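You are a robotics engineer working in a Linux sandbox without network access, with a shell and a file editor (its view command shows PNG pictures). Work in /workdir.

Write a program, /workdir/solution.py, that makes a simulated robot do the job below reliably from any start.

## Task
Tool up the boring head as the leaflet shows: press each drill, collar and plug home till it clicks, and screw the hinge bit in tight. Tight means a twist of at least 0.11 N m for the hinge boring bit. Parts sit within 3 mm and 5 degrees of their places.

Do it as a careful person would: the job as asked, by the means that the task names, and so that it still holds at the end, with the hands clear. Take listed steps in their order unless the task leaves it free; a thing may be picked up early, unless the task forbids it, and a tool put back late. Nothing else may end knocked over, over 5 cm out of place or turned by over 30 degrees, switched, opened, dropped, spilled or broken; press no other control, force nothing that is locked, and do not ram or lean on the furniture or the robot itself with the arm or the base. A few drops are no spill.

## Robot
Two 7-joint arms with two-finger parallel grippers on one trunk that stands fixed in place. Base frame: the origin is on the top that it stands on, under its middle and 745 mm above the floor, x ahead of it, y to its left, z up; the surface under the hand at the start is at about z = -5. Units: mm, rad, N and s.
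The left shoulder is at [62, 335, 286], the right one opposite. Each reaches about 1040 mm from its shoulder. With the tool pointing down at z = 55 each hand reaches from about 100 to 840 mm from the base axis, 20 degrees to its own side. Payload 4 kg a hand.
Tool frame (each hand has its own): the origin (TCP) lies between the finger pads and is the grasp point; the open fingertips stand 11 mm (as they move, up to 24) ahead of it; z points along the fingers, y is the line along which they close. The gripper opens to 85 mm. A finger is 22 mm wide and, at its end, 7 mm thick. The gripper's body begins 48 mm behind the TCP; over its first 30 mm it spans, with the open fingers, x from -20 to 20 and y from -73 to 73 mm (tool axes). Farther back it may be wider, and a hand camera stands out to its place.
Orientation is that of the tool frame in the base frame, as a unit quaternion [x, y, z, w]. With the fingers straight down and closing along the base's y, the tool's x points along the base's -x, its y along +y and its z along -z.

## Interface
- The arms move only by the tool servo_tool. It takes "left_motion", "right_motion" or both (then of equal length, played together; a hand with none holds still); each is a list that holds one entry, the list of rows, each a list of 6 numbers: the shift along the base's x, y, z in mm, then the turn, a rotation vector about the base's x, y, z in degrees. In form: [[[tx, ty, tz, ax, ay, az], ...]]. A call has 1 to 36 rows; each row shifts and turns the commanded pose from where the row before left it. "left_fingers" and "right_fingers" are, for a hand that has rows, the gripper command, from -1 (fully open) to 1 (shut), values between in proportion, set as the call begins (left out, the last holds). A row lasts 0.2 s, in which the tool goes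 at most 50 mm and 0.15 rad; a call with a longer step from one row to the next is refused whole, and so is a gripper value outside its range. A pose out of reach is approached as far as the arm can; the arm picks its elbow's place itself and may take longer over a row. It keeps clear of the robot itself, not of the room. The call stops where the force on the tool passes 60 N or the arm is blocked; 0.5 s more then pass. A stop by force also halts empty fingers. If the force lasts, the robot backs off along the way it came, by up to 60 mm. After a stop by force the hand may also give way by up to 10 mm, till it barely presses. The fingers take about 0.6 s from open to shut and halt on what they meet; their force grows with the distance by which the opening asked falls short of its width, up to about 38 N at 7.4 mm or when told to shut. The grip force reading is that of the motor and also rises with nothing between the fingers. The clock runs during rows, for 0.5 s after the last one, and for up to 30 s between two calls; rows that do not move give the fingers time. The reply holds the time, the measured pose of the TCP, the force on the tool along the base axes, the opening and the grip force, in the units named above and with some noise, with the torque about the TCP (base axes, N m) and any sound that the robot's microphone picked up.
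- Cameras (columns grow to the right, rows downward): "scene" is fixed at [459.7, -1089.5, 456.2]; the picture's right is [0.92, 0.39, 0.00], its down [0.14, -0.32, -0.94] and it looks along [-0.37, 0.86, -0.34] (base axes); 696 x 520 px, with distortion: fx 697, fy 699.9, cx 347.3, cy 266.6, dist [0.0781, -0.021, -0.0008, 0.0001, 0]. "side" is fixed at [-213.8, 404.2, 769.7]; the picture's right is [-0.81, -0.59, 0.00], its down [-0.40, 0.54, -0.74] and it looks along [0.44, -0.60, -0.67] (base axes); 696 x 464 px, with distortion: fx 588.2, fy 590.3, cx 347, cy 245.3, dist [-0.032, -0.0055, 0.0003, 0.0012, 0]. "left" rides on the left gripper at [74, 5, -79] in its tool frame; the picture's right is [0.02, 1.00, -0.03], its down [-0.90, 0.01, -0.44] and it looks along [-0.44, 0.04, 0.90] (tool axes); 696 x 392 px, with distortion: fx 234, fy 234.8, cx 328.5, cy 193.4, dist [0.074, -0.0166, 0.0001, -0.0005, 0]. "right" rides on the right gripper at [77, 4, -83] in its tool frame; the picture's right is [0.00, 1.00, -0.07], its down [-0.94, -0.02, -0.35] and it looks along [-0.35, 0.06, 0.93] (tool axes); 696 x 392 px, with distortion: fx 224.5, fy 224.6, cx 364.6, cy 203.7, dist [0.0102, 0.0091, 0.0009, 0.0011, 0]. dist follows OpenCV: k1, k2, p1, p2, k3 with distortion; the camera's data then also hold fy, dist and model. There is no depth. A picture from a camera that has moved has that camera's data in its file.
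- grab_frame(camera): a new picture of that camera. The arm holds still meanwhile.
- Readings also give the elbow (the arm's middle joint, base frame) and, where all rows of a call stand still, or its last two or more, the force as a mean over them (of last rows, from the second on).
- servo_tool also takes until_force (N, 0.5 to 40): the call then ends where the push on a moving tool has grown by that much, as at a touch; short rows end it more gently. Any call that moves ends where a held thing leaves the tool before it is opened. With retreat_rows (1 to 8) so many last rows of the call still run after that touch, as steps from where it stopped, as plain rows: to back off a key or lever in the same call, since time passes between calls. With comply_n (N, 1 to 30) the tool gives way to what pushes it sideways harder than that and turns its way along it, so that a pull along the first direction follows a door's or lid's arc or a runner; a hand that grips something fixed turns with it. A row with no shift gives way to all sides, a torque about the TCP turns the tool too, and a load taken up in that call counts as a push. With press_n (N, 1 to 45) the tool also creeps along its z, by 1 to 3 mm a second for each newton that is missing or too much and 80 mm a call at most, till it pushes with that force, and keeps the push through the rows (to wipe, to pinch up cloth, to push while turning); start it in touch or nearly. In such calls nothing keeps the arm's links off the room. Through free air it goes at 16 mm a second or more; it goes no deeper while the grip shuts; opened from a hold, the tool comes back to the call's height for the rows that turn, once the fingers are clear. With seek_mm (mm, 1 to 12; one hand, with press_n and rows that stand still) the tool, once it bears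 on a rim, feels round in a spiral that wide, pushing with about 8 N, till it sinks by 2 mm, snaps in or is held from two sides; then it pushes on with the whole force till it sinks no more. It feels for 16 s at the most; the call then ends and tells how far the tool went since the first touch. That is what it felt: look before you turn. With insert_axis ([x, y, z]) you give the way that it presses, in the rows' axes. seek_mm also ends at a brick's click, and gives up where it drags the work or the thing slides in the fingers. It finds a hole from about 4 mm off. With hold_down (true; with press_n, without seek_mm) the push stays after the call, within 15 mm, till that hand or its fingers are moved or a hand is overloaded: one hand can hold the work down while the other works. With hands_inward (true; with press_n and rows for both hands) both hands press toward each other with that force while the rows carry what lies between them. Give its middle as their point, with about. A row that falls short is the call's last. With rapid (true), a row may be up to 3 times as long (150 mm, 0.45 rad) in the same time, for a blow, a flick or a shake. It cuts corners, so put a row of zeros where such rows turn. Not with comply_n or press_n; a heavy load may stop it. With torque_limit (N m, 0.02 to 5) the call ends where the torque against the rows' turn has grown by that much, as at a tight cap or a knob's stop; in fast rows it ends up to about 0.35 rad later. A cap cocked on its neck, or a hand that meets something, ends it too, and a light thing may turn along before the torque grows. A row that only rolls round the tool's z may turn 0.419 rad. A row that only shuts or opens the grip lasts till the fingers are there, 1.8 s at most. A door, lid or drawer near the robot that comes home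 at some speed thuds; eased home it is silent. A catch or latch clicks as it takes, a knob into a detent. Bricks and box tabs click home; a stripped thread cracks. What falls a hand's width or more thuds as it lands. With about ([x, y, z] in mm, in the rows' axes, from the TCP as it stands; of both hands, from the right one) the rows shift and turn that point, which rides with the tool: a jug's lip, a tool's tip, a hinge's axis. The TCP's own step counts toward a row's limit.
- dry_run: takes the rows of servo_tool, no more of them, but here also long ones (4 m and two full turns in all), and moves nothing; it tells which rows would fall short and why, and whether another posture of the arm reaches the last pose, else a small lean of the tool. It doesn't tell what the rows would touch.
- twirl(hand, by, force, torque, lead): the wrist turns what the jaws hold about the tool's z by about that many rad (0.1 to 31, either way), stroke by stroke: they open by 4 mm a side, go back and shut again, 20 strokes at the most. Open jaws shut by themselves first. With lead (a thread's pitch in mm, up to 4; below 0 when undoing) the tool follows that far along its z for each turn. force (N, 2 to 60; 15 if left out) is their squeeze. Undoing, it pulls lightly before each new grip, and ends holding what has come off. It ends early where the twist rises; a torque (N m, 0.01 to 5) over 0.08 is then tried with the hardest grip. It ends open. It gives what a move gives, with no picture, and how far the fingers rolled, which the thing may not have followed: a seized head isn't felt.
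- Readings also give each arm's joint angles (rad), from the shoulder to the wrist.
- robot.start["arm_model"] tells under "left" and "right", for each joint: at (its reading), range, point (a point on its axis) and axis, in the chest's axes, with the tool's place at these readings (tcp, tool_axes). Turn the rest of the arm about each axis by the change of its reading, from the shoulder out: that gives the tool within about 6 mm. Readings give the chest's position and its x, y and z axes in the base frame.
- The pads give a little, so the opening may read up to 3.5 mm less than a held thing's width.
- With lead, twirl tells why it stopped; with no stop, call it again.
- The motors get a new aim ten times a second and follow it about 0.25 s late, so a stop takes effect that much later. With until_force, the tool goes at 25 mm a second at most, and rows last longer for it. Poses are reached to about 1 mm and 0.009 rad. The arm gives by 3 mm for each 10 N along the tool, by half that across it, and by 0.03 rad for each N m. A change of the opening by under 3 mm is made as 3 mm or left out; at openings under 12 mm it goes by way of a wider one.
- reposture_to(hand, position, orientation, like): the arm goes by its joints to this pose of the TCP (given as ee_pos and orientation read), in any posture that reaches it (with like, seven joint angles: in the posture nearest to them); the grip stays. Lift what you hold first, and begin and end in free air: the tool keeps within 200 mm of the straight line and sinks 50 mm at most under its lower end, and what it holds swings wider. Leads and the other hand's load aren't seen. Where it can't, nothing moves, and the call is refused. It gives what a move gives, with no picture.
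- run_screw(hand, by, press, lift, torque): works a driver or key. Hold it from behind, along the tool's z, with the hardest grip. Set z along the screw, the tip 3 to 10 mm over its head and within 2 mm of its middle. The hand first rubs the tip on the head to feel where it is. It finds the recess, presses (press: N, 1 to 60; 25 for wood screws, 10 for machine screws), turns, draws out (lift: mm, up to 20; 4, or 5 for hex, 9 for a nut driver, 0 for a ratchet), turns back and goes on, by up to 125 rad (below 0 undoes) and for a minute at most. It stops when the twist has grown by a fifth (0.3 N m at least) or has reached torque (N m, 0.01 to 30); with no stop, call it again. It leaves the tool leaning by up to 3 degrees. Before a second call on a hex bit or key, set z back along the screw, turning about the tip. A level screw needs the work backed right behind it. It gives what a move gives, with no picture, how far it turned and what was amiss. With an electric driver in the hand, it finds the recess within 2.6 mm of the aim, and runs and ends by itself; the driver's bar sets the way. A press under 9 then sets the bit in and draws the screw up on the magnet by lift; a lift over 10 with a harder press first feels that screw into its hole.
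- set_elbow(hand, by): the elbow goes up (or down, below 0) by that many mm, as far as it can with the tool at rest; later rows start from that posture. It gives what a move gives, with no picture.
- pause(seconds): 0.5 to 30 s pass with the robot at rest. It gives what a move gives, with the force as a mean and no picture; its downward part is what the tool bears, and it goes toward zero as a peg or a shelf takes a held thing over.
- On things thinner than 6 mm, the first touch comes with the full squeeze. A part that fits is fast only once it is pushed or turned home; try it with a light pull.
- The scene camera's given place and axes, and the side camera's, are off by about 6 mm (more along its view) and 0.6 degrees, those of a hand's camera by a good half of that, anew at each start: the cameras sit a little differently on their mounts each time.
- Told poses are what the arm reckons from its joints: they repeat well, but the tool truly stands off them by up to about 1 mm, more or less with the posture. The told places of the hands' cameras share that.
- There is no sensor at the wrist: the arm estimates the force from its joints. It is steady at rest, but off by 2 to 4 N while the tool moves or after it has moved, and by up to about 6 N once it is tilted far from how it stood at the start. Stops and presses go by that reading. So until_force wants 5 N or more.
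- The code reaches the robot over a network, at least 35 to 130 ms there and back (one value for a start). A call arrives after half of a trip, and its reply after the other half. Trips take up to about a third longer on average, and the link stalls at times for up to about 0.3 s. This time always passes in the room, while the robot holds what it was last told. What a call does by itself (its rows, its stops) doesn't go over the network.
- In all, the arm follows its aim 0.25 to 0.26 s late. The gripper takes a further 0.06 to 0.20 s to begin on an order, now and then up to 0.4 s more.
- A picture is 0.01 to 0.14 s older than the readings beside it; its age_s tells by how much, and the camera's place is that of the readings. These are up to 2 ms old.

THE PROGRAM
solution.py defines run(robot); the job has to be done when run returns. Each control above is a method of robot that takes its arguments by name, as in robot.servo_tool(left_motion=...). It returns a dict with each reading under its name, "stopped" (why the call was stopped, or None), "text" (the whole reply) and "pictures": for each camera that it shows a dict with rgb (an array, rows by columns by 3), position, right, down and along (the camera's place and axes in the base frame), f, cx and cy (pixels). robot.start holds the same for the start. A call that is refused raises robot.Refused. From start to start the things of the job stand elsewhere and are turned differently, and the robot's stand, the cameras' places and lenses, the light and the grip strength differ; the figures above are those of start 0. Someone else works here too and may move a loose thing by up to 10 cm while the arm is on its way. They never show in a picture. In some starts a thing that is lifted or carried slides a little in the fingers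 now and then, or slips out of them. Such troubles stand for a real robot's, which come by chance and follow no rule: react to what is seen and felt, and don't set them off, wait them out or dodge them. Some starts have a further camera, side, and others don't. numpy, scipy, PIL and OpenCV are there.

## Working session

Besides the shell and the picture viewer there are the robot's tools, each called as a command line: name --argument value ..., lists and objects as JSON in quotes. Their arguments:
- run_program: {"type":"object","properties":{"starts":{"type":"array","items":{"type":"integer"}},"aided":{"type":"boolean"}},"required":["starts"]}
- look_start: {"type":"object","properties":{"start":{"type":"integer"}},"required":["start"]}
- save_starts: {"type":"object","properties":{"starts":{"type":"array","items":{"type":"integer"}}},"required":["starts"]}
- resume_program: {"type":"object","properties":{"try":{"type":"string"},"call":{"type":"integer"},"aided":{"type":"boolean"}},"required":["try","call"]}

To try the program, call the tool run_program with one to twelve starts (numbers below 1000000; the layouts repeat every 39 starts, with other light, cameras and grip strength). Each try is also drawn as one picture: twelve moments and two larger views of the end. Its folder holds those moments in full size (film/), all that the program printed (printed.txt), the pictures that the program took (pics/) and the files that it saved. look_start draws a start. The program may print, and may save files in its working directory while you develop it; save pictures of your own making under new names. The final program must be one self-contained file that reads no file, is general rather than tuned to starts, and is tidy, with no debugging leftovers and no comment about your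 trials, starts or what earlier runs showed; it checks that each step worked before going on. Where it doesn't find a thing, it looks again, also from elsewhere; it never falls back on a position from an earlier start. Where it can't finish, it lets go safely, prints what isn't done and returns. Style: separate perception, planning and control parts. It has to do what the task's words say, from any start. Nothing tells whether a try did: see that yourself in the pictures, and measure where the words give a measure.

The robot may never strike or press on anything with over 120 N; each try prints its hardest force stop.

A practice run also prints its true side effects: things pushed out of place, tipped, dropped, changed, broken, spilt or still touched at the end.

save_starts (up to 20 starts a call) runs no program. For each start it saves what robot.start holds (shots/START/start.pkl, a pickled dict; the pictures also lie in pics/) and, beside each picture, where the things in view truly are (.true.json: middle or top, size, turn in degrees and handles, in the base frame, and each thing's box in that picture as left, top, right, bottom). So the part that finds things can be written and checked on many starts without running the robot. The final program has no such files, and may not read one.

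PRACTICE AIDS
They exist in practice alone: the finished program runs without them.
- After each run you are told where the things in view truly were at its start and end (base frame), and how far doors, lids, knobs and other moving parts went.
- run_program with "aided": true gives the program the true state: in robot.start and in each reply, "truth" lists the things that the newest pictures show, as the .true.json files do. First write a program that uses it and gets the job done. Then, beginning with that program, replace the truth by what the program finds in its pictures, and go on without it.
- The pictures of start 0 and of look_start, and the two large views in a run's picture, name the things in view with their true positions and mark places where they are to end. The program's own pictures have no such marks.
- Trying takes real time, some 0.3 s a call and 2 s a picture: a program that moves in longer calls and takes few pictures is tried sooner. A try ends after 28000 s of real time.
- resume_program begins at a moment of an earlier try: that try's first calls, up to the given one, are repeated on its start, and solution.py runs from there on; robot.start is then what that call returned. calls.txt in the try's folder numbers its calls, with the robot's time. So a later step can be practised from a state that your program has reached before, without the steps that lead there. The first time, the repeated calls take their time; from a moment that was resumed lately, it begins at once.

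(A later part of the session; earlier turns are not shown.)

```bash
cd /workdir && cat src/d_kin.py src/e_plan.py
```

```text
# ======================================================================================
# Planning
# ======================================================================================

def fingertip_reach(opening):
    """How far the fingertips stand ahead of the TCP at this opening."""
    link = 57.15
    return 24.3 - link + np.sqrt(link ** 2 - (opening / 2 - 5.5) ** 2)


def zyz_angles(R):
    """Both sets of z-y-z Euler angles of a stack of rotations."""
    first = np.stack([np.arctan2(R[:, 1, 2], R[:, 0, 2]), np.arccos(np.clip(R[:, 2, 2], -1, 1)),
                      np.arctan2(R[:, 2, 1], -R[:, 2, 0])], axis=1)
    return first, first * [1, -1, 1] + [np.pi, 0, np.pi]


class ArmModel:
    """Forward and inverse kinematics of one arm, for stacks of postures."""
    LIMIT_MARGIN = 0.05

    def __init__(self, start, hand):
        told = start["arm_model"][hand]
        chest = Pose(np.array(start["chest position"]), np.array(start["chest axes"]).T)
        self.low, self.high = np.array(told["range"]).T
        self.points = chest.world(told["point"])
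        self.axes = unit(np.array(told["axis"]) @ chest.R.T)
        tool_axes = Rotation.from_matrix(chest.R @ np.array(told["tool_axes"]).T).as_matrix()
        self.tool = Pose(chest.world(told["tcp"]), tool_axes)
        p, R, points, axes = self.chain(-np.array([told["at"]]))
        self.tool, self.points, self.axes = Pose(p[0], R[0]), points[0], axes[0]
        self.signs = np.sign(self.axes.sum(axis=1))
        self.shoulder = np.append(self.points[0, :2], self.points[1, 2])
        self.upper, self.fore, self.hand = np.diff([*self.points[1::2, 2], self.tool.p[2]])

    def chain(self, q):
        """TCP places, tool axes, joint points and joint axes for postures q (n by 7)."""
        R = np.tile(np.eye(3), (len(q), 1, 1))
        t = np.zeros((len(q), 3))
        points, axes = [], []
        for point, axis, angle in zip(self.points, self.axes, q.T):
            points.append(R @ point + t)
            axes.append(R @ axis)
            R = R @ turn(angle[:, None] * axis)
            t = points[-1] - R @ point
        return R @ self.tool.p + t, R @ self.tool.R, np.stack(points, 1), np.stack(axes, 1)

    def pose(self, q):
        p, R, _, _ = self.chain(q[None])
        return Pose(p[0], R[0])

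    def slack(self, q):
        """The distance of each posture from its nearest joint limit."""
        return np.minimum(q - self.low, self.high - q).min(axis=-1)

    def converge(self, q, goal, rounds=6):
        """Brings postures to a pose by least motion; tells which got there within the limits."""
        for _ in range(rounds + 1):
            p, R, points, axes = self.chain(q)
            error = np.hstack([(goal.p - p) / 300, rotvec_of(goal.R @ R.transpose(0, 2, 1))])
            if np.abs(error).max() < 2e-4:
                break
            J = np.concatenate([np.cross(axes, p[:, None] - points) / 300, axes], axis=2)
            gram = J.transpose(0, 2, 1) @ J + 1e-4 * np.eye(6)
            q = q + np.clip((J @ np.linalg.solve(gram, error[..., None]))[..., 0], -0.3, 0.3)
        return q, (norm(error) < 2e-3) & (self.slack(q) > self.LIMIT_MARGIN)

    def _to_wrist(self, goal):
        """The line from the shoulder to the wrist, and the cosine of the elbow's bend."""
        line = goal.p - self.hand * goal.R[:, 2] - self.shoulder
        return line, (line @ line - self.upper ** 2 - self.fore ** 2) / (2 * self.upper * self.fore)

    def in_range(self, goal):
        return np.cos(self.high[3]) - 0.02 < self._to_wrist(goal)[1] < np.cos(0.3)

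    def postures(self, goal):
        """Postures that reach a pose, spread over the elbow's circle and both flips."""
        if not self.in_range(goal):
            return np.zeros((0, 7))
        line, bend = self._to_wrist(goal)
        span, along = norm(line), unit(line)
        foot = (span ** 2 + self.upper ** 2 - self.fore ** 2) / (2 * span)
        side = unit(np.cross(UP, along))
        swivel = np.radians(np.arange(-90, 91, 15))[:, None]
        outward = np.cos(swivel) * np.cross(along, side) + np.sin(swivel) * side
        elbow = foot * along + np.sqrt(self.upper ** 2 - foot ** 2) * outward
        hinge = unit(np.cross(elbow, line - elbow))
        upper = np.stack([np.cross(hinge, unit(elbow)), hinge, unit(elbow)], axis=2)
        fore = upper @ turn([0, np.arccos(bend), 0])
        wrist = fore.transpose(0, 2, 1) @ goal.R @ self.tool.R.T
        middle = np.full((len(elbow), 1), np.arccos(bend))
        q = np.vstack([np.hstack([a, middle, b])
                       for a in zyz_angles(upper) for b in zyz_angles(wrist)])
        q = (q * self.signs + np.pi) % (2 * np.pi) - np.pi
        q = q[self.slack(q) > 0]
        if not len(q):
            return q
        q, good = self.converge(q, goal)
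        return q[good]


def robot_solids():
    """The robot's mast and the columns of both arms."""
    solids = [Solid.rod([0, 0, -20], [0, 0, 50], 51), Solid.rod([0, 0, 50], [0, 0, 90], 44),
              Solid.box(BASE, [-110, -28, 84], [73, 28, 114]), Solid.rod([-72, 0, 84], [-72, 0, 128], 42),
              Solid.rod([0, 0, 105], [-240, 0, 1030], 19), Solid.rod([-230, 0, 900], [-230, 0, 1150], 130)]
    for y in (330, -330):
        solids += [Solid.box(BASE, [5, y - 55, -20], [115, y + 55, 5]), Solid.rod([60, y, 0], [60, y, 330], 50)]
    return solids


def room_solids(head):
    """The bench that the head is bolted to, the wall behind it, and what stands at its ends."""
    top = -Head.HEIGHT * head.scale
    return [Solid.box(head.frame, low, high) for low, high in (
        ([-1200, -900, top - 200], [1200, 900, top]), ([-1200, 470, -300], [1200, 900, 1500]),
        ([-1200, -900, -300], [-785, 900, 1500]), ([760, -900, -300], [1200, 900, 1500]))]


@lru_cache
def hand_spheres(opening):
    """The hand as groups of spheres (x, y, z, radius) in the tool frame, with more room allowed
    for the farther they lie from the fingertips."""
    tip, gap = fingertip_reach(opening), opening / 2
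    groups = []
    for side in (-1, 1):
        finger = [[x, gap + 3.5, tip - 3.5 - 5 * k, 3.5] for x in (-7.5, -2.5, 2.5, 7.5) for k in range(7)]
        finger += [[x, gap + y, tip, 0] for x in (-11, 0, 11) for y in (0, 7)]
        finger += [[x, gap + 9, tip - 10 - 6 * k, 4.2] for x in (-4, 4) for k in range(5)]
        links = [[x, gap + y, tip - 47, 11] for x in (-8, 8) for y in (10, 25)]
        for share in (0.25, 0.5, 0.75, 1.0):
            for (y0, z0), (y1, z1) in (((gap + 8, tip - 47), (13, -78)), ((gap + 25, tip - 47), (60, -66 - gap / 2))):
                links += [[x, y0 + share * (y1 - y0), z0 + share * (z1 - z0), 9] for x in (-12, 0, 12)]
        groups += [np.array(finger) * [1, side, 1, 1], np.array(links) * [1, side, 1, 1]]
    palm = [[x, y, -57, 10] for x in (-11, 0, 11) for y in (-20, -10, 0, 10, 20)]
    palm += [[0, y, -80, 24] for y in (-24, 0, 24)]
    body = [[*(26 * heading(a))[:2], -107, 17] for a in np.arange(10) * np.pi / 5]
    body += [[0, 0, z, 45] for z in range(-130, -270, -26)]
    body += [[-46, y, z, 17] for y in (-10, 10) for z in (-95, -112)]
    body += [[58, y, -149, 24] for y in (-32, -11, 11, 32)]
    camera = [[83, y, -95, 23] for y in (-7, 7)] + [[52, 0, -112, 14]]
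    return groups + [np.array(g, float) for g in (palm, body, camera)]


class Obstacles:
    """Solids, stacked for quick distance queries."""
    FAR = 30.0

    def __init__(self, solids):
        self.p = np.array([s.pose.p for s in solids])
        self.R = np.array([s.pose.R for s in solids])
        self.half = np.array([s.half for s in solids])
        self.round = np.array([s.round for s in solids])

    def _distance(self, points, which):
        """Signed distances of points (n by k by 3) from the n solids numbered in `which`."""
        local = np.abs((points - self.p[which, None]) @ self.R[which])
        is_round = self.round[which]
        local[is_round, :, 0] = np.hypot(local[is_round, :, 0], local[is_round, :, 1])
        local[is_round, :, 1] = 0
        out = local - self.half[which, None]
        return norm(np.maximum(out, 0)) + np.minimum(out.max(axis=-1), 0)

    def distances(self, points):
        """Signed distances (solids by points)."""
        return self._distance(points[None], np.arange(len(self.p)))

    def clearance(self, p, R, groups):
        """The room around sphere groups that ride on each of the tool poses p, R."""
        room = np.full(len(p), self.FAR)
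        for group in groups:
            middle = group[:, :3].mean(axis=0)
            bound = (norm(group[:, :3] - middle) + group[:, 3]).max()
            solid, pose = np.nonzero(self.distances(p + R @ middle) < bound + room)
            centres = p[pose, None] + group[:, :3] @ R[pose].transpose(0, 2, 1)
            np.minimum.at(room, pose, (self._distance(centres, solid) - group[:, 3]).min(axis=1))
        return room


def arm_solids(model, q):
    """An arm at rest, as an obstacle for the other one."""
    p, R, points, _ = model.chain(q[None])
    chain = [model.shoulder, points[0, 3], points[0, 5], p[0]]
    return [Solid.rod(a - 50 * unit(b - a), b + 40 * unit(b - a), radius)
            for a, b, radius in zip(chain, chain[1:], (57, 60, 95))]


class Space:
    """Where one arm can go among the solids, with these groups of spheres for its hand and load.
    The low solids concern the hand alone. It keeps away from postures that the robot has refused."""
    TRAVEL_ROOM = 14.0

    def __init__(self, model, solids, low_solids, groups, refused):
        self.model, self.groups, self.refused = model, groups, refused
        self.obstacles = Obstacles(solids + low_solids)
        self.large = Obstacles(solids)
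        self.beyond_shoulder = Obstacles([s for s in solids if norm((s.pose.p - model.shoulder)[:2]) > 5])

    def hand_room(self, poses):
        return self.obstacles.clearance(np.array([t.p for t in poses]), np.array([t.R for t in poses]), self.groups)

    def arm_room(self, q):
        p, R, points, _ = self.model.chain(q)
        shoulder, elbow, wrist = self.model.shoulder, points[:, 3], points[:, 5]
        room = np.full(len(q), Obstacles.FAR)
        for obstacles, a, b, radii in ((self.beyond_shoulder, shoulder, elbow, [66, 60, 56, 56, 56, 60, 66, 72]),
                                       (self.large, elbow, wrist, [66, 58, 50, 48, 50, 58, 62])):
            shares = np.arange(1, len(radii) + 1)[:, None, None] / len(radii)
            distance = obstacles.distances((a + shares * (b - a)).reshape(-1, 3)).min(axis=0)
            room = np.minimum(room, (distance.reshape(len(radii), -1).T - radii).min(axis=1))
        upper = elbow - shoulder
        for *centre, radius in ([0, 0, -10, 55], [0, 0, -90, 70], [75, 0, -115, 45], [0, 0, -180, 45]):
            offset = p + R @ centre - shoulder
            share = np.clip((offset * upper).sum(axis=1) / norm(upper) ** 2, 0, 1)
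            room = np.minimum(room, norm(offset - share[:, None] * upper) - radius - np.where(share < 0.2, 75, 55))
        return room

    def room(self, q):
        p, R, _, _ = self.model.chain(q)
        return np.minimum(self.arm_room(q), self.obstacles.clearance(p, R, self.groups))

    def effort(self, q, near):
        """How little a posture is liked: far from `near`, close to a limit, twisted, or with a low elbow."""
        _, _, points, _ = self.model.chain(q)
        return (norm((q - near) * [1, 1, 1, 1, 0.6, 0.6, 0.4]) + 4 * np.maximum(0.3 - self.model.slack(q), 0)
                + 3 * np.maximum(0.6 - q[:, 3], 0) + 2 * np.clip(0.45 - q[:, 5], 0, 0.5)
                + np.maximum(np.abs(q[:, [2, 4]]) - 1.3, 0).sum(axis=1) + np.maximum(550 - points[:, 3, 2], 0) / 200
                + sum(2.0 * (norm(q - bad) < 0.4) for bad in self.refused))

    def posture_for(self, poses, near):
        """The best posture at the first pose from which the arm can follow all the others,
        and its effort; (None, inf) if there is none."""
        first = q = self.model.postures(poses[0])
        effort = np.zeros(len(q))
        for pose in poses:
            if not len(q):
                break
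            moved, good = self.model.converge(q, pose)
            good &= (self.arm_room(moved) > 4) & (np.abs(moved - q).max(axis=1) < 0.7)
            effort = np.maximum(effort, self.effort(moved, near))
            first, q, effort = first[good], moved[good], effort[good]
        return (first[effort.argmin()], effort.min()) if len(q) else (None, np.inf)

    def path(self, start, goal):
        """Postures that lead from start to goal along clear straight lines in joint space."""
        ends = np.array([start, goal])
        end_room = np.minimum(self.room(ends), self.TRAVEL_ROOM) - 1.5

        def clear(a, b):
            q = np.linspace(a, b, int(norm(b - a) / 0.025) + 2)
            if any(norm(q - bad).min() < min(0.25, 0.7 * norm(ends - bad).min()) for bad in self.refused):
                return False
            needed = np.minimum((end_room + 40 * norm(q[:, None] - ends)).min(axis=1), self.TRAVEL_ROOM)
            return all((self.room(q[k::5]) > needed[k::5]).all() for k in range(min(5, len(q))))

        if clear(start, goal):
            return [goal]
        for height in (200, 260, 330, 400):
            route = [start]
            for q in ends:
                pose = self.model.pose(q)
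                raised, good = self.model.converge(q[None], pose.shifted(UP * max(height - pose.p[2], 0)), 10)
                route += list(raised[good])
            route.append(goal)
            if all(clear(a, b) for a, b in zip(route, route[1:])):
                return self._shortened(route, clear)
        return self._shortened(self._explore(start, goal, clear), clear)

    def _explore(self, start, goal, clear):
        """Grows random trees from both ends until they meet."""
        rng = np.random.default_rng(len(self.refused))
        trees = [[start]], [[goal]]
        for attempt in range(800):
            aim = start + rng.random() * (goal - start) + rng.normal(size=7) * (0.25 + attempt / 400)
            aim = np.clip(aim, self.model.low + 0.2, self.model.high - 0.2)
            if self.effort(aim[None], aim)[0] > 0.3 + attempt / 100 or self.room(aim[None])[0] < self.TRAVEL_ROOM:
                continue
            joined = []
            for tree in trees:
                for route in sorted(tree, key=lambda r: norm(r[-1] - aim))[:2]:
                    if clear(route[-1], aim):
                        tree.append(route + [aim])
                        joined.append(route)
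                        break
            if len(joined) == 2:
                return joined[0] + [aim] + joined[1][::-1]
        raise Setback("no clear way for the arm")

    @staticmethod
    def _shortened(route, clear):
        short, i = [], 0
        while i < len(route) - 1:
            i = next(j for j in range(len(route) - 1, i, -1) if j == i + 1 or clear(route[i], route[j]))
            short.append(route[i])
        return short


def pointing_down(yaw, pitch=0.0, roll=0.0):
    """Tool axes with the fingers down and the camera behind them as seen along `yaw`;
    a pitch swings the fingers forward, a roll sideways."""
    return turn(UP * yaw) @ np.diag([-1.0, 1.0, -1.0]) @ turn([roll, 0, 0]) @ turn([0, -pitch, 0])


CAMERA, SIGHT = np.array([80.0, 0.0, -83.0]), unit([-0.27, 0, 1])


def sighting_pose(target, axes, distance):
    """The tool pose that has a target in the free part of the picture, at this distance."""
    return Pose(target - axes @ (CAMERA + distance * SIGHT), axes)
```

```bash
cd /workdir && cat src/f_moves.py src/g_control.py
```

```text
@dataclass(eq=False)
class Hold:
    """How a part sits between the fingers: the part in the tool frame and its width there. A "firm"
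    hold serves to fit it, a "square" one to turn it over, a "skew" one only to carry it into the open.
    In a "push" the fingertips just stand on it."""
    part: Part
    width: float
    cost: float
    kind: str
    down: tuple = (0.0, 0.0, 1.0)

    def spheres(self):
        """The shut hand and its load."""
        load = [[*self.part.at(z), max(r0, r1)] for z0, z1, r0, r1 in self.part.shape.sections
                for z in np.linspace(z0, z1, int((z1 - z0) / r0) + 4)[1:-1]]
        return hand_spheres(self.width) + [np.array(load)]


def square_hold(part, lean, along, past, cost, kind, width=None):
    """The fingers close across the axis and lean against it; their tips are at `along` on the axis
    and `past` beyond it."""
    width = 2 * part.shape.radius if width is None else width
    axis = np.array([np.sin(lean), 0, -np.cos(lean)])
    beyond = np.sign(lean) * np.array([np.cos(lean), 0, np.sin(lean)])
    p = fingertip_reach(width) * UP - along * axis - past * beyond
    return Hold(replace(part, p=p, axis=axis), width, cost, kind)


def skew_holds(part):
    """Pinches of a lying part between two of its rims or ends."""
    rims = np.array([r * heading(a) + z * UP for a in np.arange(36) * np.pi / 18
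                     for z, r in part.shape.corners]) @ axes_about(part.axis).T
    holds = []
    for yaw in np.arctan2(part.axis[1], part.axis[0]) + np.arange(16) * np.pi / 8:
        for pitch in (0, -0.3, 0.3):
            R = pointing_down(yaw, pitch)
            points = rims @ R
            width = np.ptp(points[:, 1])
            touches = np.array([points[y > y.max() - 0.6].mean(axis=0) for y in (points[:, 1], -points[:, 1])])
            slant = angle_between(touches[0] - touches[1], [0, 1, 0])
            for aside, depth in product((0, -5, 5), (6, 3)):
                shift = np.append([aside, 0] - touches.mean(axis=0)[:2], fingertip_reach(width) - depth - touches[:, 2].max())
                if slant < 0.6 and width < 65 and np.abs(touches[:, 0] + shift[0]).max() < 9.5:
                    cost = 2 + 3 * slant + abs(aside) / 6 + (6 - depth) / 3 + abs(pitch)
                    holds.append(Hold(replace(part, p=shift, axis=part.axis @ R), round(width), cost, "skew", tuple(-R[2])))
    return holds


def holds_for(part):
    """The ways of holding a part that suit how it lies, the best first."""
    low, high, radius, _ = part.shape.sections[part.shape.sections[:, 2].argmax()]
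    middle = max((low + high) / 2, 7)
    if part.upright and part.name == "hinge bit":
        return [square_hold(part, lean, middle - 11 * np.cos(lean), 11 * np.sin(abs(lean)), 8 * abs(lean), "firm")
                for lean in np.radians([0, -10, 10, -20, 20, -28, 28])]
    if part.upright:
        return [square_hold(part, lean, (1.8 if part.name == "collar" else 3.5) + 10 * abs(lean), 0, 8 * abs(lean), "firm")
                for lean in np.radians([0, -10, 10, -20, 20])]
    if part.axis[2] < -0.97:
        return [square_hold(part, lean, part.shape.top - 10, past, -past / 4, "square")
                for past in (-3, -6) for lean in np.radians([-135, 135])]
    holds = skew_holds(part)
    for degrees, shallower in product((45, 38, 53, 90, 70, 110, 130), (0, 3)):
        lean = np.radians(degrees)
        past = min(10 * np.sin(lean), radius - 1.8 - 11 * abs(np.cos(lean))) - shallower
        along = middle - (3.5 + 0.8 * max(past, 0)) * np.cos(lean)
        if past > -1.6:
            holds += [square_hold(part, side * lean, along, past, shallower / 3, "square") for side in (-1, 1)]
    return sorted(holds, key=lambda hold: hold.cost)


def pushes_for(part):
    """The ways of setting the fingertips on top of an upright part; on a collar they straddle the drill."""
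    shape = part.shape
    if part.name == "plug":
        return [square_hold(part, lean, shape.top + 11 * np.sin(abs(lean)), 11 * np.cos(lean), 4 * abs(lean), "push", 0)
                for lean in np.radians([0, -15, 15, -30, 30, -45, 45])]
    return [square_hold(part, lean, shape.top - shape.bore / 2, 0, 8 * abs(lean), "push", 2.8 * shape.bore)
            for lean in np.radians([0, -10, 10, -20, 20])]


def tool_poses(hold, part, forward):
    """The poses of a downward hand that have the held part at this place."""
    def frame(axis, reference):
        side = unit(np.cross(axis, reference))
        return np.column_stack([np.cross(side, axis), side, axis])

    standing = abs(part.axis[2]) > 0.97
    in_hand = frame(hold.part.axis, [1, 0, 0] if abs(hold.part.axis[2]) > 0.999 else hold.down)
    in_room = frame(part.axis, forward if standing else -UP)
    rolls = range(0, 360, 15) if standing else [0] if hold.kind == "skew" else [0, -8, 8, -17, 17, -30, 30, -45, 45]
    turns = in_room @ turn(np.radians(rolls)[:, None] * UP) @ in_hand.T
    return [Pose(part.p - R @ hold.part.p, R) for R in turns if R[2, 2] < -0.55]


@dataclass(eq=False)
class Station:
    """A place to put a part: a "seat" in the head or its "thread", a "hole" in a tray, or a "flat" top.
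    The part goes into it by `depth`."""
    part: Part
    kind: str
    depth: float = 0.0


@dataclass
class Reach:
    """A tool pose at a part or station, with the free pose and posture from which it is
    approached in a straight line, and the opening that the fingers have room for. At a thread,
    `sweep` is how far the hand can turn from there."""
    pose: Pose
    hover: Pose
    posture: np.ndarray
    opening: float
    cost: float
    sweep: float = 0.0


@dataclass
class Move:
    """One hand takes a part and puts it at a station."""
    hand: str
    hold: Hold
    station: Station
    take: Reach
    put: Reach

    @property
    def cost(self):
        return self.hold.cost + self.take.cost + self.put.cost


class Planner:
    """Finds the moves that bring one part to its seat, given each arm's space and posture.
    Grips like the shunned ones are taken only for want of others."""

    def __init__(self, spaces, forward, shunned=()):
        self.spaces, self.forward, self.shunned = spaces, forward, shunned
        self.reach = lru_cache(None)(self._reach)

    @staticmethod
    def _approach(space, hold, part, pose, opening, margin):
        """A free pose from which the hand, with or without the part, gets straight to `pose`."""
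        wide, axes = hand_spheres(opening), np.tile(pose.R, (13, 1, 1))
        for way in [UP] + [-pose.R[:, 2]] * bool(not part.upright and pose.R[2, 2] > -0.98):
            line = pose.p + np.arange(12, 157, 12)[:, None] * way
            fingers = space.obstacles.clearance(line, axes, wide[:4] + hand_spheres(hold.width)[:4])
            body = space.obstacles.clearance(line, axes, wide[4:])
            load = space.obstacles.clearance(line, axes, hold.spheres()[-1:])
            free = np.minimum.reduce([fingers, load, Obstacles(part.solids()).clearance(line, axes, wide)])
            end = 3 + int((np.minimum(free, 18) + 0.3 * np.minimum(body, 18) - 0.1 * np.arange(13))[3:].argmax())
            if np.minimum(fingers, body)[:end + 1].min() > margin and free[end] > 8 and (part.upright or load[1:end].min() > -5):
                return Pose(line[end], pose.R)
        return None

    @staticmethod
    def _sweep(space, part, reach):
        """How far the open hand can go clockwise round the axis of an upright part."""
        q, step = reach.posture[None], np.radians(7.5)
        for angle in np.arange(26) * step:
            pose = reach.pose.turned(turn(-angle * UP), part.p)
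            q, good = space.model.converge(q, pose)
            room = min(space.arm_room(q)[0], space.obstacles.clearance(pose.p[None], pose.R[None], hand_spheres(reach.opening))[0])
            if not good[0] or room < 4 or space.model.slack(q)[0] < 0.1 or q[0, 3] < 0.4:
                break
        return angle - step

    def _reach(self, hand, hold, part, drop, margin, turning=False):
        """The best way for a hand to have the part at its place, or up to `drop` above it."""
        space, near = self.spaces[hand]
        poses = [pose for pose in tool_poses(hold, part, self.forward) if space.model.in_range(pose)]
        if not poses:
            return None
        p, R = np.array([pose.p for pose in poses]), np.array([pose.R for pose in poses])
        room_at, shut = space.obstacles.clearance, hand_spheres(hold.width)
        raised = np.clip(1.5 - room_at(p, R, shut), 0, drop) if drop else np.zeros(len(p))
        p = p + raised[:, None] * UP
        fits = room_at(p, R, shut) > 0.8
        p, R, raised = p[fits], R[fits], raised[fits]
        options = []
        for play in (16, 9) if len(p) else ():
            room = room_at(p + 3.5 * UP, R, hand_spheres(hold.width + play) + shut[:4])
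            cost = 6 / np.maximum(room, 0.1) + raised / 3 + (16 - play) / 7 + 2 * (1 + R[:, 2, 2]) + 3 * np.abs(R[:, 2, 1])
            cost += 0.2 * (1 - R[:, :, 0] @ space.model.pose(near).R[:, 0])
            for pose in self.shunned:
                cost += 3 * ((norm(p - pose.p) < 25) & (norm(rotvec_of(R @ pose.R.T)) < 0.6))
            options += [(cost[i], i, hold.width + play) for i in np.flatnonzero(room > margin)]
        found, done = [], set()
        for cost, i, opening in sorted(options):
            if not turning and (len(found) == 3 or len(done) == 10):
                break
            pose = Pose(p[i], R[i])
            hover = None if i in done else self._approach(space, hold, part, pose, opening, margin)
            if hover:
                done.add(i)
                line = [hover, pose.shifted((hover.p - pose.p) / 2), pose, pose.shifted(-12 * UP)]
                posture, effort = space.posture_for(line, near)
                if posture is not None:
                    found.append(Reach(pose, hover, posture, opening, cost + effort / 2))
        if turning:
            sweeps = [self._sweep(space, part, reach) for reach in found]
            found = [replace(reach, sweep=sweep, cost=reach.cost + 8 / sweep) for reach, sweep in zip(found, sweeps) if sweep > 0.3 * margin]
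        return min(found, key=lambda reach: reach.cost, default=None)

    def put(self, hand, hold, station, margin):
        drop = {"hole": station.depth - 5, "flat": 6.0}.get(station.kind, 0.0)
        return self.reach(hand, hold, station.part, drop, margin, station.kind == "thread")

    def transfer(self, part, holds, station, margin):
        """The best single move from where a part is to a station, or None."""
        moves = []
        for hold in holds:
            if moves and hold.cost > moves[0].hold.cost + 0.9:
                break
            suits = {"firm": True, "square": station.kind in ("hole", "flat"), "skew": not station.part.upright}
            if suits[hold.kind] and tool_poses(hold, station.part, self.forward):
                for hand in self.spaces:
                    take = self.reach(hand, hold, part, 0.0, margin)
                    put = take and self.put(hand, hold, station, margin)
                    if put:
                        moves.append(Move(hand, hold, station, take, put))
        return min(moves, key=lambda m: m.cost, default=None)

    def route(self, part, seat, stands, beds):
        """The moves to the seat: straight there, by way of a stand (where the part is upright),
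        or by way of a bed (where it lies better than now) and a stand."""
        holds = lru_cache(None)(holds_for)

        @lru_cache(None)
        def search(part, stops, margin):
            if stops == 0:
                move = self.transfer(part, holds(part), seat, margin)
                return [move] if move else None
            routes, usable = [], holds(part)
            if stops > 1:
                usable = list(islice((h for h in usable if any(self.reach(hand, h, part, 0.0, margin) for hand in self.spaces)), 6))
            for station in stands if stops == 1 or part.upright else stands + beds:
                move = self.transfer(part, usable, station, margin)
                rest = move and search(station.part, stops - 1, margin)
                if rest:
                    routes.append([move] + rest)
                if len(routes) == 2:
                    break
            return min(routes, key=lambda moves: sum(m.cost for m in moves), default=None)

        for stops, margin in ((0, 3.5), (1, 3.5), (2, 3.5), (0, 1.0), (1, 1.0), (2, 1.0), (3, 1.0)):
            moves = search(part, stops, margin)
            if moves:
                return moves
        raise Setback(f"no way was found to bring the {part.name} to its seat")


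STEADY = ("plug", "collar")


def seat_for(name, shape, head, socket):
    """Where a part belongs: in a socket, or, for a collar, on the body of the drill that is in it."""
    if name == "collar":
        return Station(Part(name, shape, head.sockets[socket] + 22.3 * head.scale * UP, UP), "seat", 40.5 * head.scale)
    return Station(Part(name, shape, head.sockets[socket], UP), "thread" if name == "hinge bit" else "seat", -shape.foot)


def way_stations(part, head, trays, holes, furniture, others):
    """The free places, nearest first, where a part can be stood in a hole, stood on a flat top, or laid down."""
    def free(places, solids, room):
        places = np.reshape(places, (-1, 3))
        clear = Obstacles(solids).distances(places + 10 * UP).min(axis=0) > room
        return list(places[clear])

    def nearest(places):
        return sorted(places, key=lambda p: norm(p - part.p) + norm(p - head.frame.p) / 2)

    holes = nearest(free(holes, others + head.solids(), 20))
    tops = free([tray.frame.world([x, 0, 0]) for tray in trays for x in (-55, 0, 55)], others + head.solids(), 28)
    spots = head.frame.world(grid(range(-520, 521, 80), range(-200, 201, 40), -Head.HEIGHT * head.scale))
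    spots = nearest(free(spots, others + [s for s in furniture if s.pose.p[2] > head.bench_z - 50], 60))[::2]
    slope, height = part.shape.lying()
    axes = [np.cos(slope) * heading(head.yaw + a) + np.sin(slope) * UP for a in np.arange(8) * np.pi / 4]
    return ([Station(replace(part, p=p, axis=UP), "hole", -part.shape.foot) for p in holes if part.name not in STEADY],
            [Station(replace(part, p=p - part.shape.foot * UP, axis=UP), "flat") for p in nearest(tops) + spots[:8]],
            [Station(replace(part, p=p + height * UP - part.shape.middle * axis, axis=axis), "flat")
             for p in spots for axis in axes])


# ======================================================================================
# Control
# ======================================================================================

class Refusal(Setback):
    """The robot refused a call, and nothing moved."""


class Rig:
    """The robot and its latest readings."""

    def __init__(self, robot):
        self.robot = robot
        self.reading = robot.start
        self.sounds = []
        self.arms = {hand: Arm(self, hand) for hand in ("left", "right")}

    def call(self, control, **arguments):
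        try:
            reply = getattr(self.robot, control)(**arguments)
        except self.robot.Refused as refusal:
            raise Refusal(f"{control} was refused: {refusal}") from None
        if "time_s" in reply:
            self.reading = reply
        if reply.get("heard"):
            self.sounds.append(str(reply["heard"]))
        return reply

    @property
    def clicked(self):
        return any(word in sound for sound in self.sounds for word in ("snap", "click"))

    def other(self, arm):
        return next(a for a in self.arms.values() if a is not arm)


class Arm:
    """One arm with its gripper and camera. `aim` is the pose that it was last told to take,
    `hold` how it holds a part, if it has one."""
    HARDEST_PRESS = 44.0
    TIGHT, PROOF = 0.28, 0.05

    def __init__(self, rig, hand):
        self.rig, self.hand = rig, hand
        self.model = ArmModel(rig.reading, hand)
        self.aim, self.hold = self.pose, None
        self.camera = Camera()
        self.refused = []

    def read(self, name):
        return np.array(self.rig.reading[f"{self.hand}_{name}"], float)

    @property
    def pose(self):
        return Pose(self.read("ee_pos"), Rotation.from_quat(self.read("orientation")).as_matrix())

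    @property
    def joints(self):
        return self.read("joint angles")

    @property
    def opening(self):
        return float(self.read("opening"))

    @property
    def holding(self):
        """Whether the fingers stand as wide as the held part is."""
        if not self.hold or self.hold.kind == "skew":
            return bool(self.hold) and self.opening > 6
        return -5.0 < self.opening - self.hold.width < 2.5

    def height_over(self, pose):
        return float(self.pose.p[2] - pose.p[2])

    def look(self):
        picture = self.rig.call("grab_frame", camera=self.hand)["pictures"][self.hand]
        return View(picture, self.camera, self.pose, self.opening)

    def _rows(self, rows, **options):
        motion = {f"{self.hand}_motion": [np.asarray(rows, float).tolist()]}
        return self.rig.call("servo_tool", **motion, **options)["stopped"]

    def rest(self, rows=1, **options):
        return self._rows(np.zeros((rows, 6)), **options)

    def set_opening(self, opening):
        if abs(opening - self.opening) > 1.5:
            self.rest(**{f"{self.hand}_fingers": float(np.clip(1 - opening / 42.5, -1, 1))})

    def grip(self, hold):
        """Shuts the fingers; tells whether they have the part."""
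        self.set_opening(0)
        self.hold = hold
        return self.holding

    def let_go(self, opening):
        """Opens in two steps, so that the pads come off the part gently."""
        if self.hold:
            self.set_opening(self.opening + 5)
        self.set_opening(max(opening, self.opening))
        self.hold = None

    def glide(self, goal, speed=120.0, **options):
        """Moves the aim along a straight line; tells why the arm stopped early, or None."""
        shift, spin = goal.p - self.aim.p, rotvec_of(goal.R @ self.aim.R.T)
        count = int(np.clip(max(norm(shift) / (0.2 * speed), norm(spin) / 0.12), 0, 34)) + 1
        row = np.concatenate([shift, np.degrees(spin)]) / count
        stopped = self._rows([row] * count + [np.zeros(6)], **options)
        if stopped and "row's line" in stopped:
            self.aim = self.aim.shifted((self.pose.p - self.aim.p) @ unit(shift) * unit(shift))
        else:
            self.aim = self.pose if stopped else goal
        return stopped

    def lower_to(self, height, over, speed, force):
        """Goes straight down to a height over a pose; tells whether it met something before."""
        return bool(self.glide(self.aim.shifted((over.p[2] + height - self.aim.p[2]) * UP), speed, until_force=force))

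    def travel(self, path, goal=None):
        """Follows postures; the last one is brought exactly to `goal`, if that is given."""
        for q in path:
            hops = np.linspace(self.joints, q, int(np.abs(q - self.joints)[:6].max() / 0.8) + 2)[1:]
            for k, hop in enumerate(hops):
                exact = goal is not None and q is path[-1] and k == len(hops) - 1
                pose = goal if exact else self.model.pose(hop)
                try:
                    reply = self.rig.call("reposture_to", hand=self.hand, position=pose.p.tolist(),
                                          orientation=Rotation.from_matrix(pose.R).as_quat().tolist(), like=hop.tolist())
                except Refusal:
                    self.refused += [(self.joints + hop) / 2, hop]
                    raise
                self.aim = self.pose if reply["stopped"] else pose
                if reply["stopped"]:
                    raise Setback(f"the {self.hand} arm stopped on its way: {reply['stopped']}")

    def feed(self, seated, depth):
        """Lowers the held part by `depth` into or onto its counterpart, feeling for the way if it
        lands on the rim. Tells whether it went in."""
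        def entered():
            return self.holding and (self.rig.clicked or self.height_over(seated) < max(depth - 5, 1.5))

        for spiral in (3, 6, 0):
            if not entered():
                self.lower_to(max(depth - 8, 0), seated, 10, 6)
            if spiral and self.holding and not entered():
                self.rest(3, press_n=9, seek_mm=spiral, insert_axis=[0, 0, -1])
                self.aim = self.pose
        return entered()

    def press_home(self, seated):
        """Pushes straight down, harder and harder, until the part clicks. Tells whether it clicked
        or at least bore the push."""
        self.lower_to(1.5, seated, 25, 12)
        for _ in range(12):
            force = self.read("force")[2]
            if self.rig.clicked or force > self.HARDEST_PRESS or self.height_over(seated) < -6:
                break
            self.glide(self.aim.shifted(-3 * UP), speed=10)
        self.glide(Pose(np.append(self.aim.p[:2], self.pose.p[2]), self.aim.R))
        return self.rig.clicked or force > self.HARDEST_PRESS / 2

    def circle(self, about, angle, step, **options):
        """Turns the hand round an upright axis, by about `step` a row; tells how far it got."""
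        calls, turned = int(abs(angle) / (30 * step)) + 1, 0.0
        count = int(abs(angle) / calls / step) + 1
        rows = [[0, 0, 0, 0, 0, np.degrees(angle) / calls / count]] * count + [[0] * 6]
        for _ in range(calls):
            stopped = self._rows(rows, about=((about - self.aim.p) * [1, 1, 0]).tolist(), **options)
            goal, turned = self.aim.turned(turn(angle / calls * UP), about), turned + angle / calls
            self.aim = self.pose if stopped else goal
            if stopped:
                return turned + rotvec_of(self.aim.R @ goal.R.T)[2]
        return turned

    def stroke(self, about, sweep, opening):
        """Turns the held part clockwise until it resists, by `sweep` at the most, lets go and turns
        back. Gives the angle and the twist that the part bore just before the fingers came off it."""
        angle = self.circle(about, self.PROOF - sweep, 0.055, torque_limit=0.35)
        angle += self.circle(about, -self.PROOF, 0.03)
        loaded = self.read("wrist_torque")[2]
        self.let_go(opening)
        twist = loaded - self.read("wrist_torque")[2]
        self.circle(about, -angle, 0.14)
        return -angle, twist
```

```bash
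cd /workdir && cat src/h_job.py src/i_fit.py
```

```text
# ======================================================================================
# The job
# ======================================================================================

# The leaflet's steps: each part with its socket, counted from the end away from the hinge spindle.
STEPS = (("thick black drill", 0), ("thin black drill", 2), ("thin orange drill", 3), ("thin black drill", 4),
         ("thin orange drill", 5), ("thin black drill", 6), ("thick orange drill", 7),
         ("plug", 1), ("plug", 8), ("collar", 0), ("collar", 7), ("hinge bit", 9))


class Bench:
    """What is known of the workplace, and the arms' ways of moving and looking about in it."""

    def __init__(self, rig):
        self.rig = rig
        self.head = self.leaflet = None
        self.shapes = {}
        self.trays, self.holes, self.loose, self.fitted, self.views = [], [], [], [], []

    def furniture(self):
        """The large solids that have been found."""
        solids = robot_solids() + [tray.solid for tray in self.trays]
        if self.head:
            solids += self.head.solids() + room_solids(self.head)
        return solids + (self.leaflet.solids() if self.leaflet else [])

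    def unexplored(self):
        """The room that things not yet found might fill."""
        if not self.head:
            return [Solid.box(BASE, [-900, -1500, -100], [1500, 1200, 295])]
        solids = [] if self.leaflet else [Solid.box(self.head.frame, [-450, 110, -100], [450, 600, 215])]
        return solids + ([] if self.holes else [Solid.box(self.head.frame, [-450, -90, -100], [450, 90, 10])])

    def part_solids(self, without=None):
        return [solid for part in self.loose + self.fitted if part is not without for solid in part.solids()]

    def space(self, arm, without=None, ahead=False):
        """An arm's space as it is now or, planning ahead, with the other arm parked."""
        other = self.rig.other(arm)
        solids = self.furniture() + arm_solids(other.model, self.parked(other) if ahead else other.joints)
        groups = arm.hold.spheres() if arm.hold else hand_spheres(round(arm.opening))
        return Space(arm.model, solids, self.unexplored() + self.part_solids(without), groups, arm.refused)

    def move_joints(self, arm, q, pose=None):
        """Brings an arm to a posture, by another way if the robot refuses one."""
        for tries_left in (4, 3, 2, 1, 0):
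            try:
                return arm.travel(self.space(arm).path(arm.joints, q), pose)
            except Refusal:
                if not tries_left:
                    raise

    def go(self, arm, pose, q=None):
        self.park(self.rig.other(arm))
        if q is None:
            q, _ = self.space(arm).posture_for([pose], arm.joints)
        if q is None:
            raise Setback(f"the {arm.hand} arm cannot reach {pose.p.round()}")
        self.move_joints(arm, q, pose)

    def parked(self, arm):
        """The posture of an arm that is folded upright, with its hand away from the other arm."""
        bearing = -1.4 if arm.hand == "right" else self.head.yaw + np.pi / 2 + 0.2
        while arm.hand == "left" and self.head.frame.local(arm.model.shoulder + 270 * heading(bearing))[0] > -620:
            bearing += 0.05
        q = arm.model.signs * [bearing, -0.1, 0, 1.75, 0, 1.5, 0]
        q[6] = np.clip(arm.joints[6], -2.0, 2.0)
        return q

    def park(self, arm):
        if norm(arm.joints - self.parked(arm)) > 0.3:
            self.move_joints(arm, self.parked(arm))

    def look_from(self, arm, pose, q=None):
        self.go(arm, pose, q)
        arm.rest()
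        self.views.append(arm.look())
        return self.views[-1]

    def rise(self):
        for arm in self.rig.arms.values():
            for height, inward in ((335, 10), (370, 50)):
                p = arm.aim.p + inward * unit((arm.model.shoulder - arm.aim.p) * [1, 1, 0])
                arm.glide(Pose(np.append(p[:2], max(p[2], height)), arm.aim.R))

    def locate_head(self):
        arm = self.rig.arms["left"]
        for x, y, yaw in ((290, -170, 0.2), (230, -130, 0.55), (330, -190, 0.0), (230, -200, 0.0), (330, -130, 0.5)):
            view = self.look_from(arm, Pose(np.array([x, y, 335.0]), pointing_down(yaw)))
            self.head = find_head(view, -5.0)
            if self.head:
                return
        raise Setback("the boring head was not found")

    def locate_leaflet(self):
        frame = self.head.frame
        for along in (-90, 70):
            self.look_at(frame.world([along, 230, 20]), 380, frame.R @ [0, -0.6, 0.8])
        self.leaflet = find_leaflet(self.views[-3:], self.head)

    def varied_looks(self, arm, count):
        """Looks at the head from as different sides as the arm can manage."""
        self.park(self.rig.other(arm))
        space = self.space(arm)
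        rng = np.random.default_rng(1)
        poses = [sighting_pose(self.head.frame.world([rng.uniform(-110, 110), 0, 0]),
                               pointing_down(rng.uniform(-np.pi, np.pi), rng.uniform(-0.6, 0.3), rng.uniform(-0.45, 0.45)),
                               rng.uniform(165, 230)) for _ in range(250)]
        poses = [p for p, room in zip(poses, space.hand_room(poses)) if room > 25]
        options = [(p, q) for p in poses for q, _ in [space.posture_for([p], arm.joints)]
                   if q is not None and space.effort(q[None], q)[0] < 0.2 and space.arm_room(q[None])[0] > 20]
        traits = np.array([[*p.R[:, 0], *2 * p.R[:, 2], *p.p / 150] for p, _ in options])
        chosen = [int(np.argmin([norm(q - arm.joints) for _, q in options]))]
        while len(chosen) < count:
            chosen.append(int(norm(traits[:, None] - traits[chosen]).min(axis=1).argmax()))
        chosen = set(chosen)
        while chosen:
            nearest = min(chosen, key=lambda i: norm(options[i][1] - arm.joints))
            chosen.remove(nearest)
            try:
                self.look_from(arm, *options[nearest])
            except Setback as setback:
                print(setback)

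    def look_at(self, target, distance, side=UP, arms=None):
        """Takes a picture of a place, from about this distance and as nearly from `side` as can be."""
        sides = [unit(side)] + [unit(heading(a) * np.tan(lean) + UP) for lean in (0.25, 0.55, 0.85)
                                for a in np.arange(8) * np.pi / 4 + lean]
        sides = [s for s in sides if all(solid.entry(target + distance * s, -s) > distance - 25 for solid in self.furniture())]
        options = []
        for arm in arms or self.rig.arms.values():
            space = self.space(arm, ahead=True)
            poses, costs = [], []
            for s in sides or [UP]:
                for yaw in np.arange(10) * np.pi / 5:
                    axes = swing(pointing_down(yaw) @ SIGHT, -s) @ pointing_down(yaw)
                    for factor in (1.0, 1.25):
                        poses.append(sighting_pose(target, axes, distance * factor))
                        costs.append(4 * angle_between(s, side) + 6 * (factor - 1) + angle_between(axes[:, 2], -UP))
            options += [(cost, arm, space, pose) for cost, pose, room in zip(costs, poses, space.hand_room(poses)) if room > 18]
        plans = []
        for cost, arm, space, pose in sorted(options, key=lambda o: o[0]):
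            if len(plans) > 3 and cost + 0.5 > min(p[0] for p in plans):
                break
            q, effort = space.posture_for([pose], arm.joints)
            if q is not None:
                plans.append((cost + effort, arm, pose, q))
        for _, arm, pose, q in sorted(plans, key=lambda p: p[0])[:4]:
            try:
                return self.look_from(arm, pose, q)
            except Setback as setback:
                print(setback)
        raise Setback(f"no way to look at {target.round()}")

    def look_over(self, spots):
        """Pictures of places given in the head's frame, each with its distance."""
        for u, v, distance in spots:
            try:
                self.look_at(self.head.frame.world([u, v, -80]), distance)
            except Setback as setback:
                print(setback)

    def survey(self):
        """Finds the head, the leaflet, the trays and the parts, and calibrates the hand cameras."""
        self.rise()
        self.locate_head()
        self.locate_leaflet()
        for side, arm in zip((-1, 1), self.rig.arms.values()):
            self.varied_looks(arm, 7)
            self.look_over([(150 * side, 90, 300), (150 * side, -90, 300), (325 * side, 0, 220), (400 * side, 0, 330)])
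        self.head, error = calibrate(self.views, self.head)
        balance_colours(self.views, self.head)
        dbg('head', self.head.vector(), error)
        self.shapes = {name: Shape(sections, self.head.scale) for name, sections in SECTIONS.items()}
        self.trays = [find_tray(self.views, self.head, side) for side in (-1, 1)]
        self.recognise(self.views, self.head.frame.p, 640)
        for place in np.vstack([tray.places for tray in self.trays]):
            views = sorted(self.views, key=lambda view: norm(view.pose.p - place))[:5]
            found = [find_hole(view, place, 5.4 * self.head.scale, 2.5) for view in views if view.sees(place[None])[0]]
            if sum(hole is not None for hole in found) > 1 and not self.taken(place) or any(
                    norm(part.p - place) < 3 and part.shape.foot < 0 for part in self.loose):
                self.holes.append(place)
        dbg('holes', len(self.holes), 'missing', self.missing())

    def missing(self):
        names = [name for name, _ in STEPS]
        for part in self.loose + self.fitted:
            if part.name in names:
                names.remove(part.name)
        return names

    def taken(self, place):
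        return bool(self.part_solids()) and Obstacles(self.part_solids()).distances(place[None] + 8 * UP).min() < 5

    def recognise(self, views, middle, reach):
        """Notes the parts that the views show within some reach of a place, in holes or lying about."""
        def note(place, shapes, fit):
            solids = self.furniture()
            patches = patches_at(views, place + 15 * UP, 62, solids + self.part_solids(), 6)
            part = identify(patches, shapes, lambda name, shape: fit(patches, name, shape, place, solids)) if patches else None
            if part and part.name in self.missing() and not self.taken(part.centre - 8 * UP):
                dbg('found', part.name, round(part.score, 2), part.centre, part.axis, np.round(part.note, 2))
                self.loose.append(part)

        for place in np.vstack([tray.places for tray in self.trays] + [self.head.sockets]):
            if self.missing() and norm((place - middle)[:2]) < reach and not self.taken(place):
                note(place, {name: shape for name, shape in self.shapes.items() if shape.foot < 0}, find_in_hole)
        u, v, _ = self.head.frame.local(middle)
        area = grid(np.arange(max(u - reach, -635), min(u + reach, 635), 2.5), np.arange(max(v - reach, -325), min(v + reach, 455), 2.5))
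        for spot in odd_spots(views, self.head.frame.world(area), self.furniture(), self.part_solids())[:14]:
            if self.missing() and not self.taken(spot):
                kinds = {name.split()[-1] for name in self.missing()}
                note(spot, {name: shape for name, shape in self.shapes.items() if name.split()[-1] in kinds}, find_resting)

    def search(self, name, last_seen):
        """Looks for a part that is not where it was: close by first, then all over the bench."""
        first = len(self.views)
        if last_seen is not None:
            middle = np.append(last_seen[:2], self.head.bench_z)
            for distance, sides in ((270, ([0.3, 0.2, 1], [-0.3, -0.3, 1])), (230, ([-0.5, 0.4, 1], [0.5, -0.4, 1]))):
                for side in sides:
                    self.look_at(middle, distance, self.head.frame.R @ side)
                self.recognise(self.views[first:], middle, 200)
                if any(part.name == name for part in self.loose):
                    return
        for spots in ([(u, v, 300) for u in (-420, -140, 140, 420) for v in (-120, 110)],
                      [(u, v, 230) for u in (520, 280, 0, -280, -520) for v in (-200, 0, 200)]):
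            self.look_over(spots)
            self.recognise(self.views[first:], self.head.frame.p, 640)
            if any(part.name == name for part in self.loose):
                return
        raise Setback(f"no {name} was found")

    def planner(self, part, shunned=()):
        spaces = {hand: (self.space(arm, without=part, ahead=True), arm.joints) for hand, arm in self.rig.arms.items()}
        return Planner(spaces, self.head.frame.R[:, 0], shunned)

    def stations(self, part):
        return way_stations(part, self.head, self.trays, self.holes, self.furniture(), self.part_solids(part))

    def route(self, part, seat, shunned=()):
        holes, flats, beds = self.stations(part)
        return self.planner(part, shunned).route(part, seat, flats if part.name in STEADY else holes, beds)

    def find_again(self, view, part):
        return find_again(view, part, self.furniture() + self.part_solids(part))


class Fitter:
    """Carries out the leaflet's steps, one move at a time, and checks each."""
    PITCH = 1.15

    def __init__(self, bench):
        self.bench, self.rig = bench, bench.rig
        self.last_seen = None
        self.shunned = []

    def fit(self, name, socket):
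        """Brings one part of this name to its seat, taking up the work again after setbacks."""
        bench = self.bench
        seat = seat_for(name, bench.shapes[name], bench.head, socket)
        self.last_seen, self.shunned = None, []
        for _ in range(16):
            if not any(part.name == name for part in bench.loose):
                bench.search(name, self.last_seen)
            part = min((p for p in bench.loose if p.name == name), key=lambda p: norm(p.p - seat.part.p) - 1000 * p.upright)
            move = bench.route(part, seat, self.shunned)[0]
            dbg('MOVE', name, socket, move.hand, move.station.kind, move.hold.kind, move.hold.part.axis, round(move.cost, 1))
            arm = self.rig.arms[move.hand]
            try:
                self.take(arm, part, move)
                self.put(arm, move.station, move.put)
            except Setback as setback:
                print(setback)
                self.empty_hand(arm)
            if seat.part in bench.fitted:
                return
        raise Setback(f"the {name} could not be fitted")

    def take(self, arm, part, move):
        """Grips a part where the hand's camera finds it, and lifts it."""
        bench, reach = self.bench, move.take
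        arm.set_opening(min(arm.opening, reach.opening))
        bench.go(arm, reach.hover, reach.posture)
        arm.set_opening(reach.opening)
        way = unit(reach.hover.p - reach.pose.p)
        self.last_seen = part.centre
        for pose in (reach.hover, reach.pose.shifted(25 * way)):
            arm.glide(pose)
            found = bench.find_again(arm.look(), part)
            if not found or norm(found.centre - part.centre) > 4 or angle_between(found.axis, part.axis) > 0.2:
                arm.glide(reach.hover)
                bench.loose = [p for p in bench.loose if p is not part] + [found] * bool(found)
                raise Setback(f"the {part.name} is not where it was")
        grasp = reach.pose.turned(swing(part.axis, found.axis), part.centre).shifted(found.centre - part.centre)
        arm.glide(grasp.shifted(22 * way))
        blocked = arm.glide(grasp, speed=25, until_force=8) and norm(arm.pose.p - grasp.p) > 2.5
        bench.loose.remove(part)
        if blocked or not arm.grip(move.hold):
            self.shunned.append(reach.pose)
            arm.let_go(reach.opening)
            arm.glide(reach.hover)
            raise Setback(f"the {part.name} could not be gripped")
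        for pose, speed in ((grasp.shifted(22 * way), 50), (reach.hover, 120)):
            arm.glide(pose, speed)
        self.check_hold(arm)

    @staticmethod
    def check_hold(arm):
        if not arm.holding:
            raise Setback(f"the {arm.hold.part.name} slipped in the fingers")

    def put(self, arm, station, reach):
        """Carries the held part to a station, leaves it there, and draws the hand back."""
        bench, seated, name = self.bench, reach.pose, station.part.name
        bench.go(arm, reach.hover, reach.posture)
        self.check_hold(arm)
        self.rig.sounds.clear()
        depth = station.depth - (seated.world(arm.hold.part.p) - station.part.p)[2]
        arm.lower_to(depth + 8, seated, 25, 8)
        if station.kind == "flat":
            arm.lower_to(-8, seated, 6, 5)
        elif station.kind == "thread":
            self.screw(arm, station, reach)
        elif not arm.feed(seated, depth) or station.kind == "seat" and not arm.press_home(seated):
            arm.glide(reach.hover, speed=40)
            raise Setback(f"the {name} did not go in")
        elif station.kind == "hole":
            arm.lower_to(0.5, seated, 15, 6)
        dbg('PUT', self.rig.clicked, arm.pose.p - seated.p)
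        arm.let_go(reach.opening)
        arm.glide(arm.aim.shifted(reach.hover.p - seated.p))
        self.last_seen = station.part.p
        if station.kind == "seat" and not self.rig.clicked and not self.push_home(station.part):
            raise Setback(f"the {name} did not click home")
        (bench.loose if station.kind in ("flat", "hole") else bench.fitted).append(station.part)
        bench.find_again(arm.look(), station.part)

    def push_home(self, part):
        """Presses on the top of a part that stands loose in its seat. Tells whether it clicked."""
        bench = self.bench
        planner = bench.planner(part)
        options = [(push.cost + reach.cost, arm, push, reach) for push in pushes_for(part) for arm in self.rig.arms.values()
                   for reach in [planner.reach(arm.hand, push, part, 0.0, 1.0)] if reach]
        if not options:
            return False
        _, arm, push, reach = min(options, key=lambda option: option[0])
        bench.loose.append(part)
        try:
            arm.set_opening(push.width)
            bench.go(arm, reach.hover, reach.posture)
        finally:
            bench.loose.remove(part)
        arm.press_home(reach.pose)
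        arm.glide(reach.hover)
        return self.rig.clicked

    def screw(self, arm, station, reach):
        """Winds the hinge bit in, stroke by stroke, until it bears well over the twist asked for."""
        arm.lower_to(0, reach.pose, 8, 6)
        hold, start, turned = arm.hold, arm.aim, 0.0
        dbg('touch', arm.height_over(reach.pose))
        for _ in range(int(50 / reach.sweep) + 8):
            angle, twist = arm.stroke(station.part.p, reach.sweep, reach.opening)
            turned += angle
            dbg('stroke', round(angle, 2), round(twist, 2), round(turned, 1))
            if twist > arm.TIGHT:
                return
            arm.glide(start.shifted(-min(self.PITCH * turned / (2 * np.pi), 6) * UP))
            if not arm.grip(hold):
                break
        arm.let_go(reach.opening)
        arm.glide(reach.hover)
        raise Setback("the hinge bit did not come tight")

    def empty_hand(self, arm):
        """After a setback: sets down what the hand still holds, so that it can be gripped anew."""
        bench, spoilt = self.bench, []
        for _ in range(5):
            if arm.hold:
                self.last_seen = arm.pose.p
            if not arm.hold or arm.opening < 2:
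                arm.hold = None
                return
            held = find_in_hand(arm.look(), arm.hold.part) or arm.hold.part
            arm.hold = replace(arm.hold, part=held, width=round(arm.opening + 1))
            holes, flats, beds = bench.stations(held.carried_by(arm.pose))
            planner = bench.planner(None)
            options = ((station, planner.put(arm.hand, arm.hold, station, 1.0)) for station in holes * (not spoilt) + flats + beds
                       if all(norm(station.part.p - place) > 5 for place in spoilt))
            station, reach = next((option for option in options if option[1]), (None, None))
            if not station:
                break
            try:
                self.put(arm, station, reach)
            except Setback as setback:
                print(setback)
                spoilt.append(station.part.p)
        raise Setback("no place was found to set the part down")


def run(robot):
    bench = Bench(Rig(robot))
    steps = list(STEPS)
    try:
        bench.survey()
        fitter = Fitter(bench)
        while steps:
            fitter.fit(*steps[0])
            steps.pop(0)
    except Setback as setback:
        print(f"Stopped: {setback}. Not done: " + ", ".join(f"{name} at socket {socket + 1}" for name, socket in steps))
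    for arm in bench.rig.arms.values():
        bench.park(arm)
```

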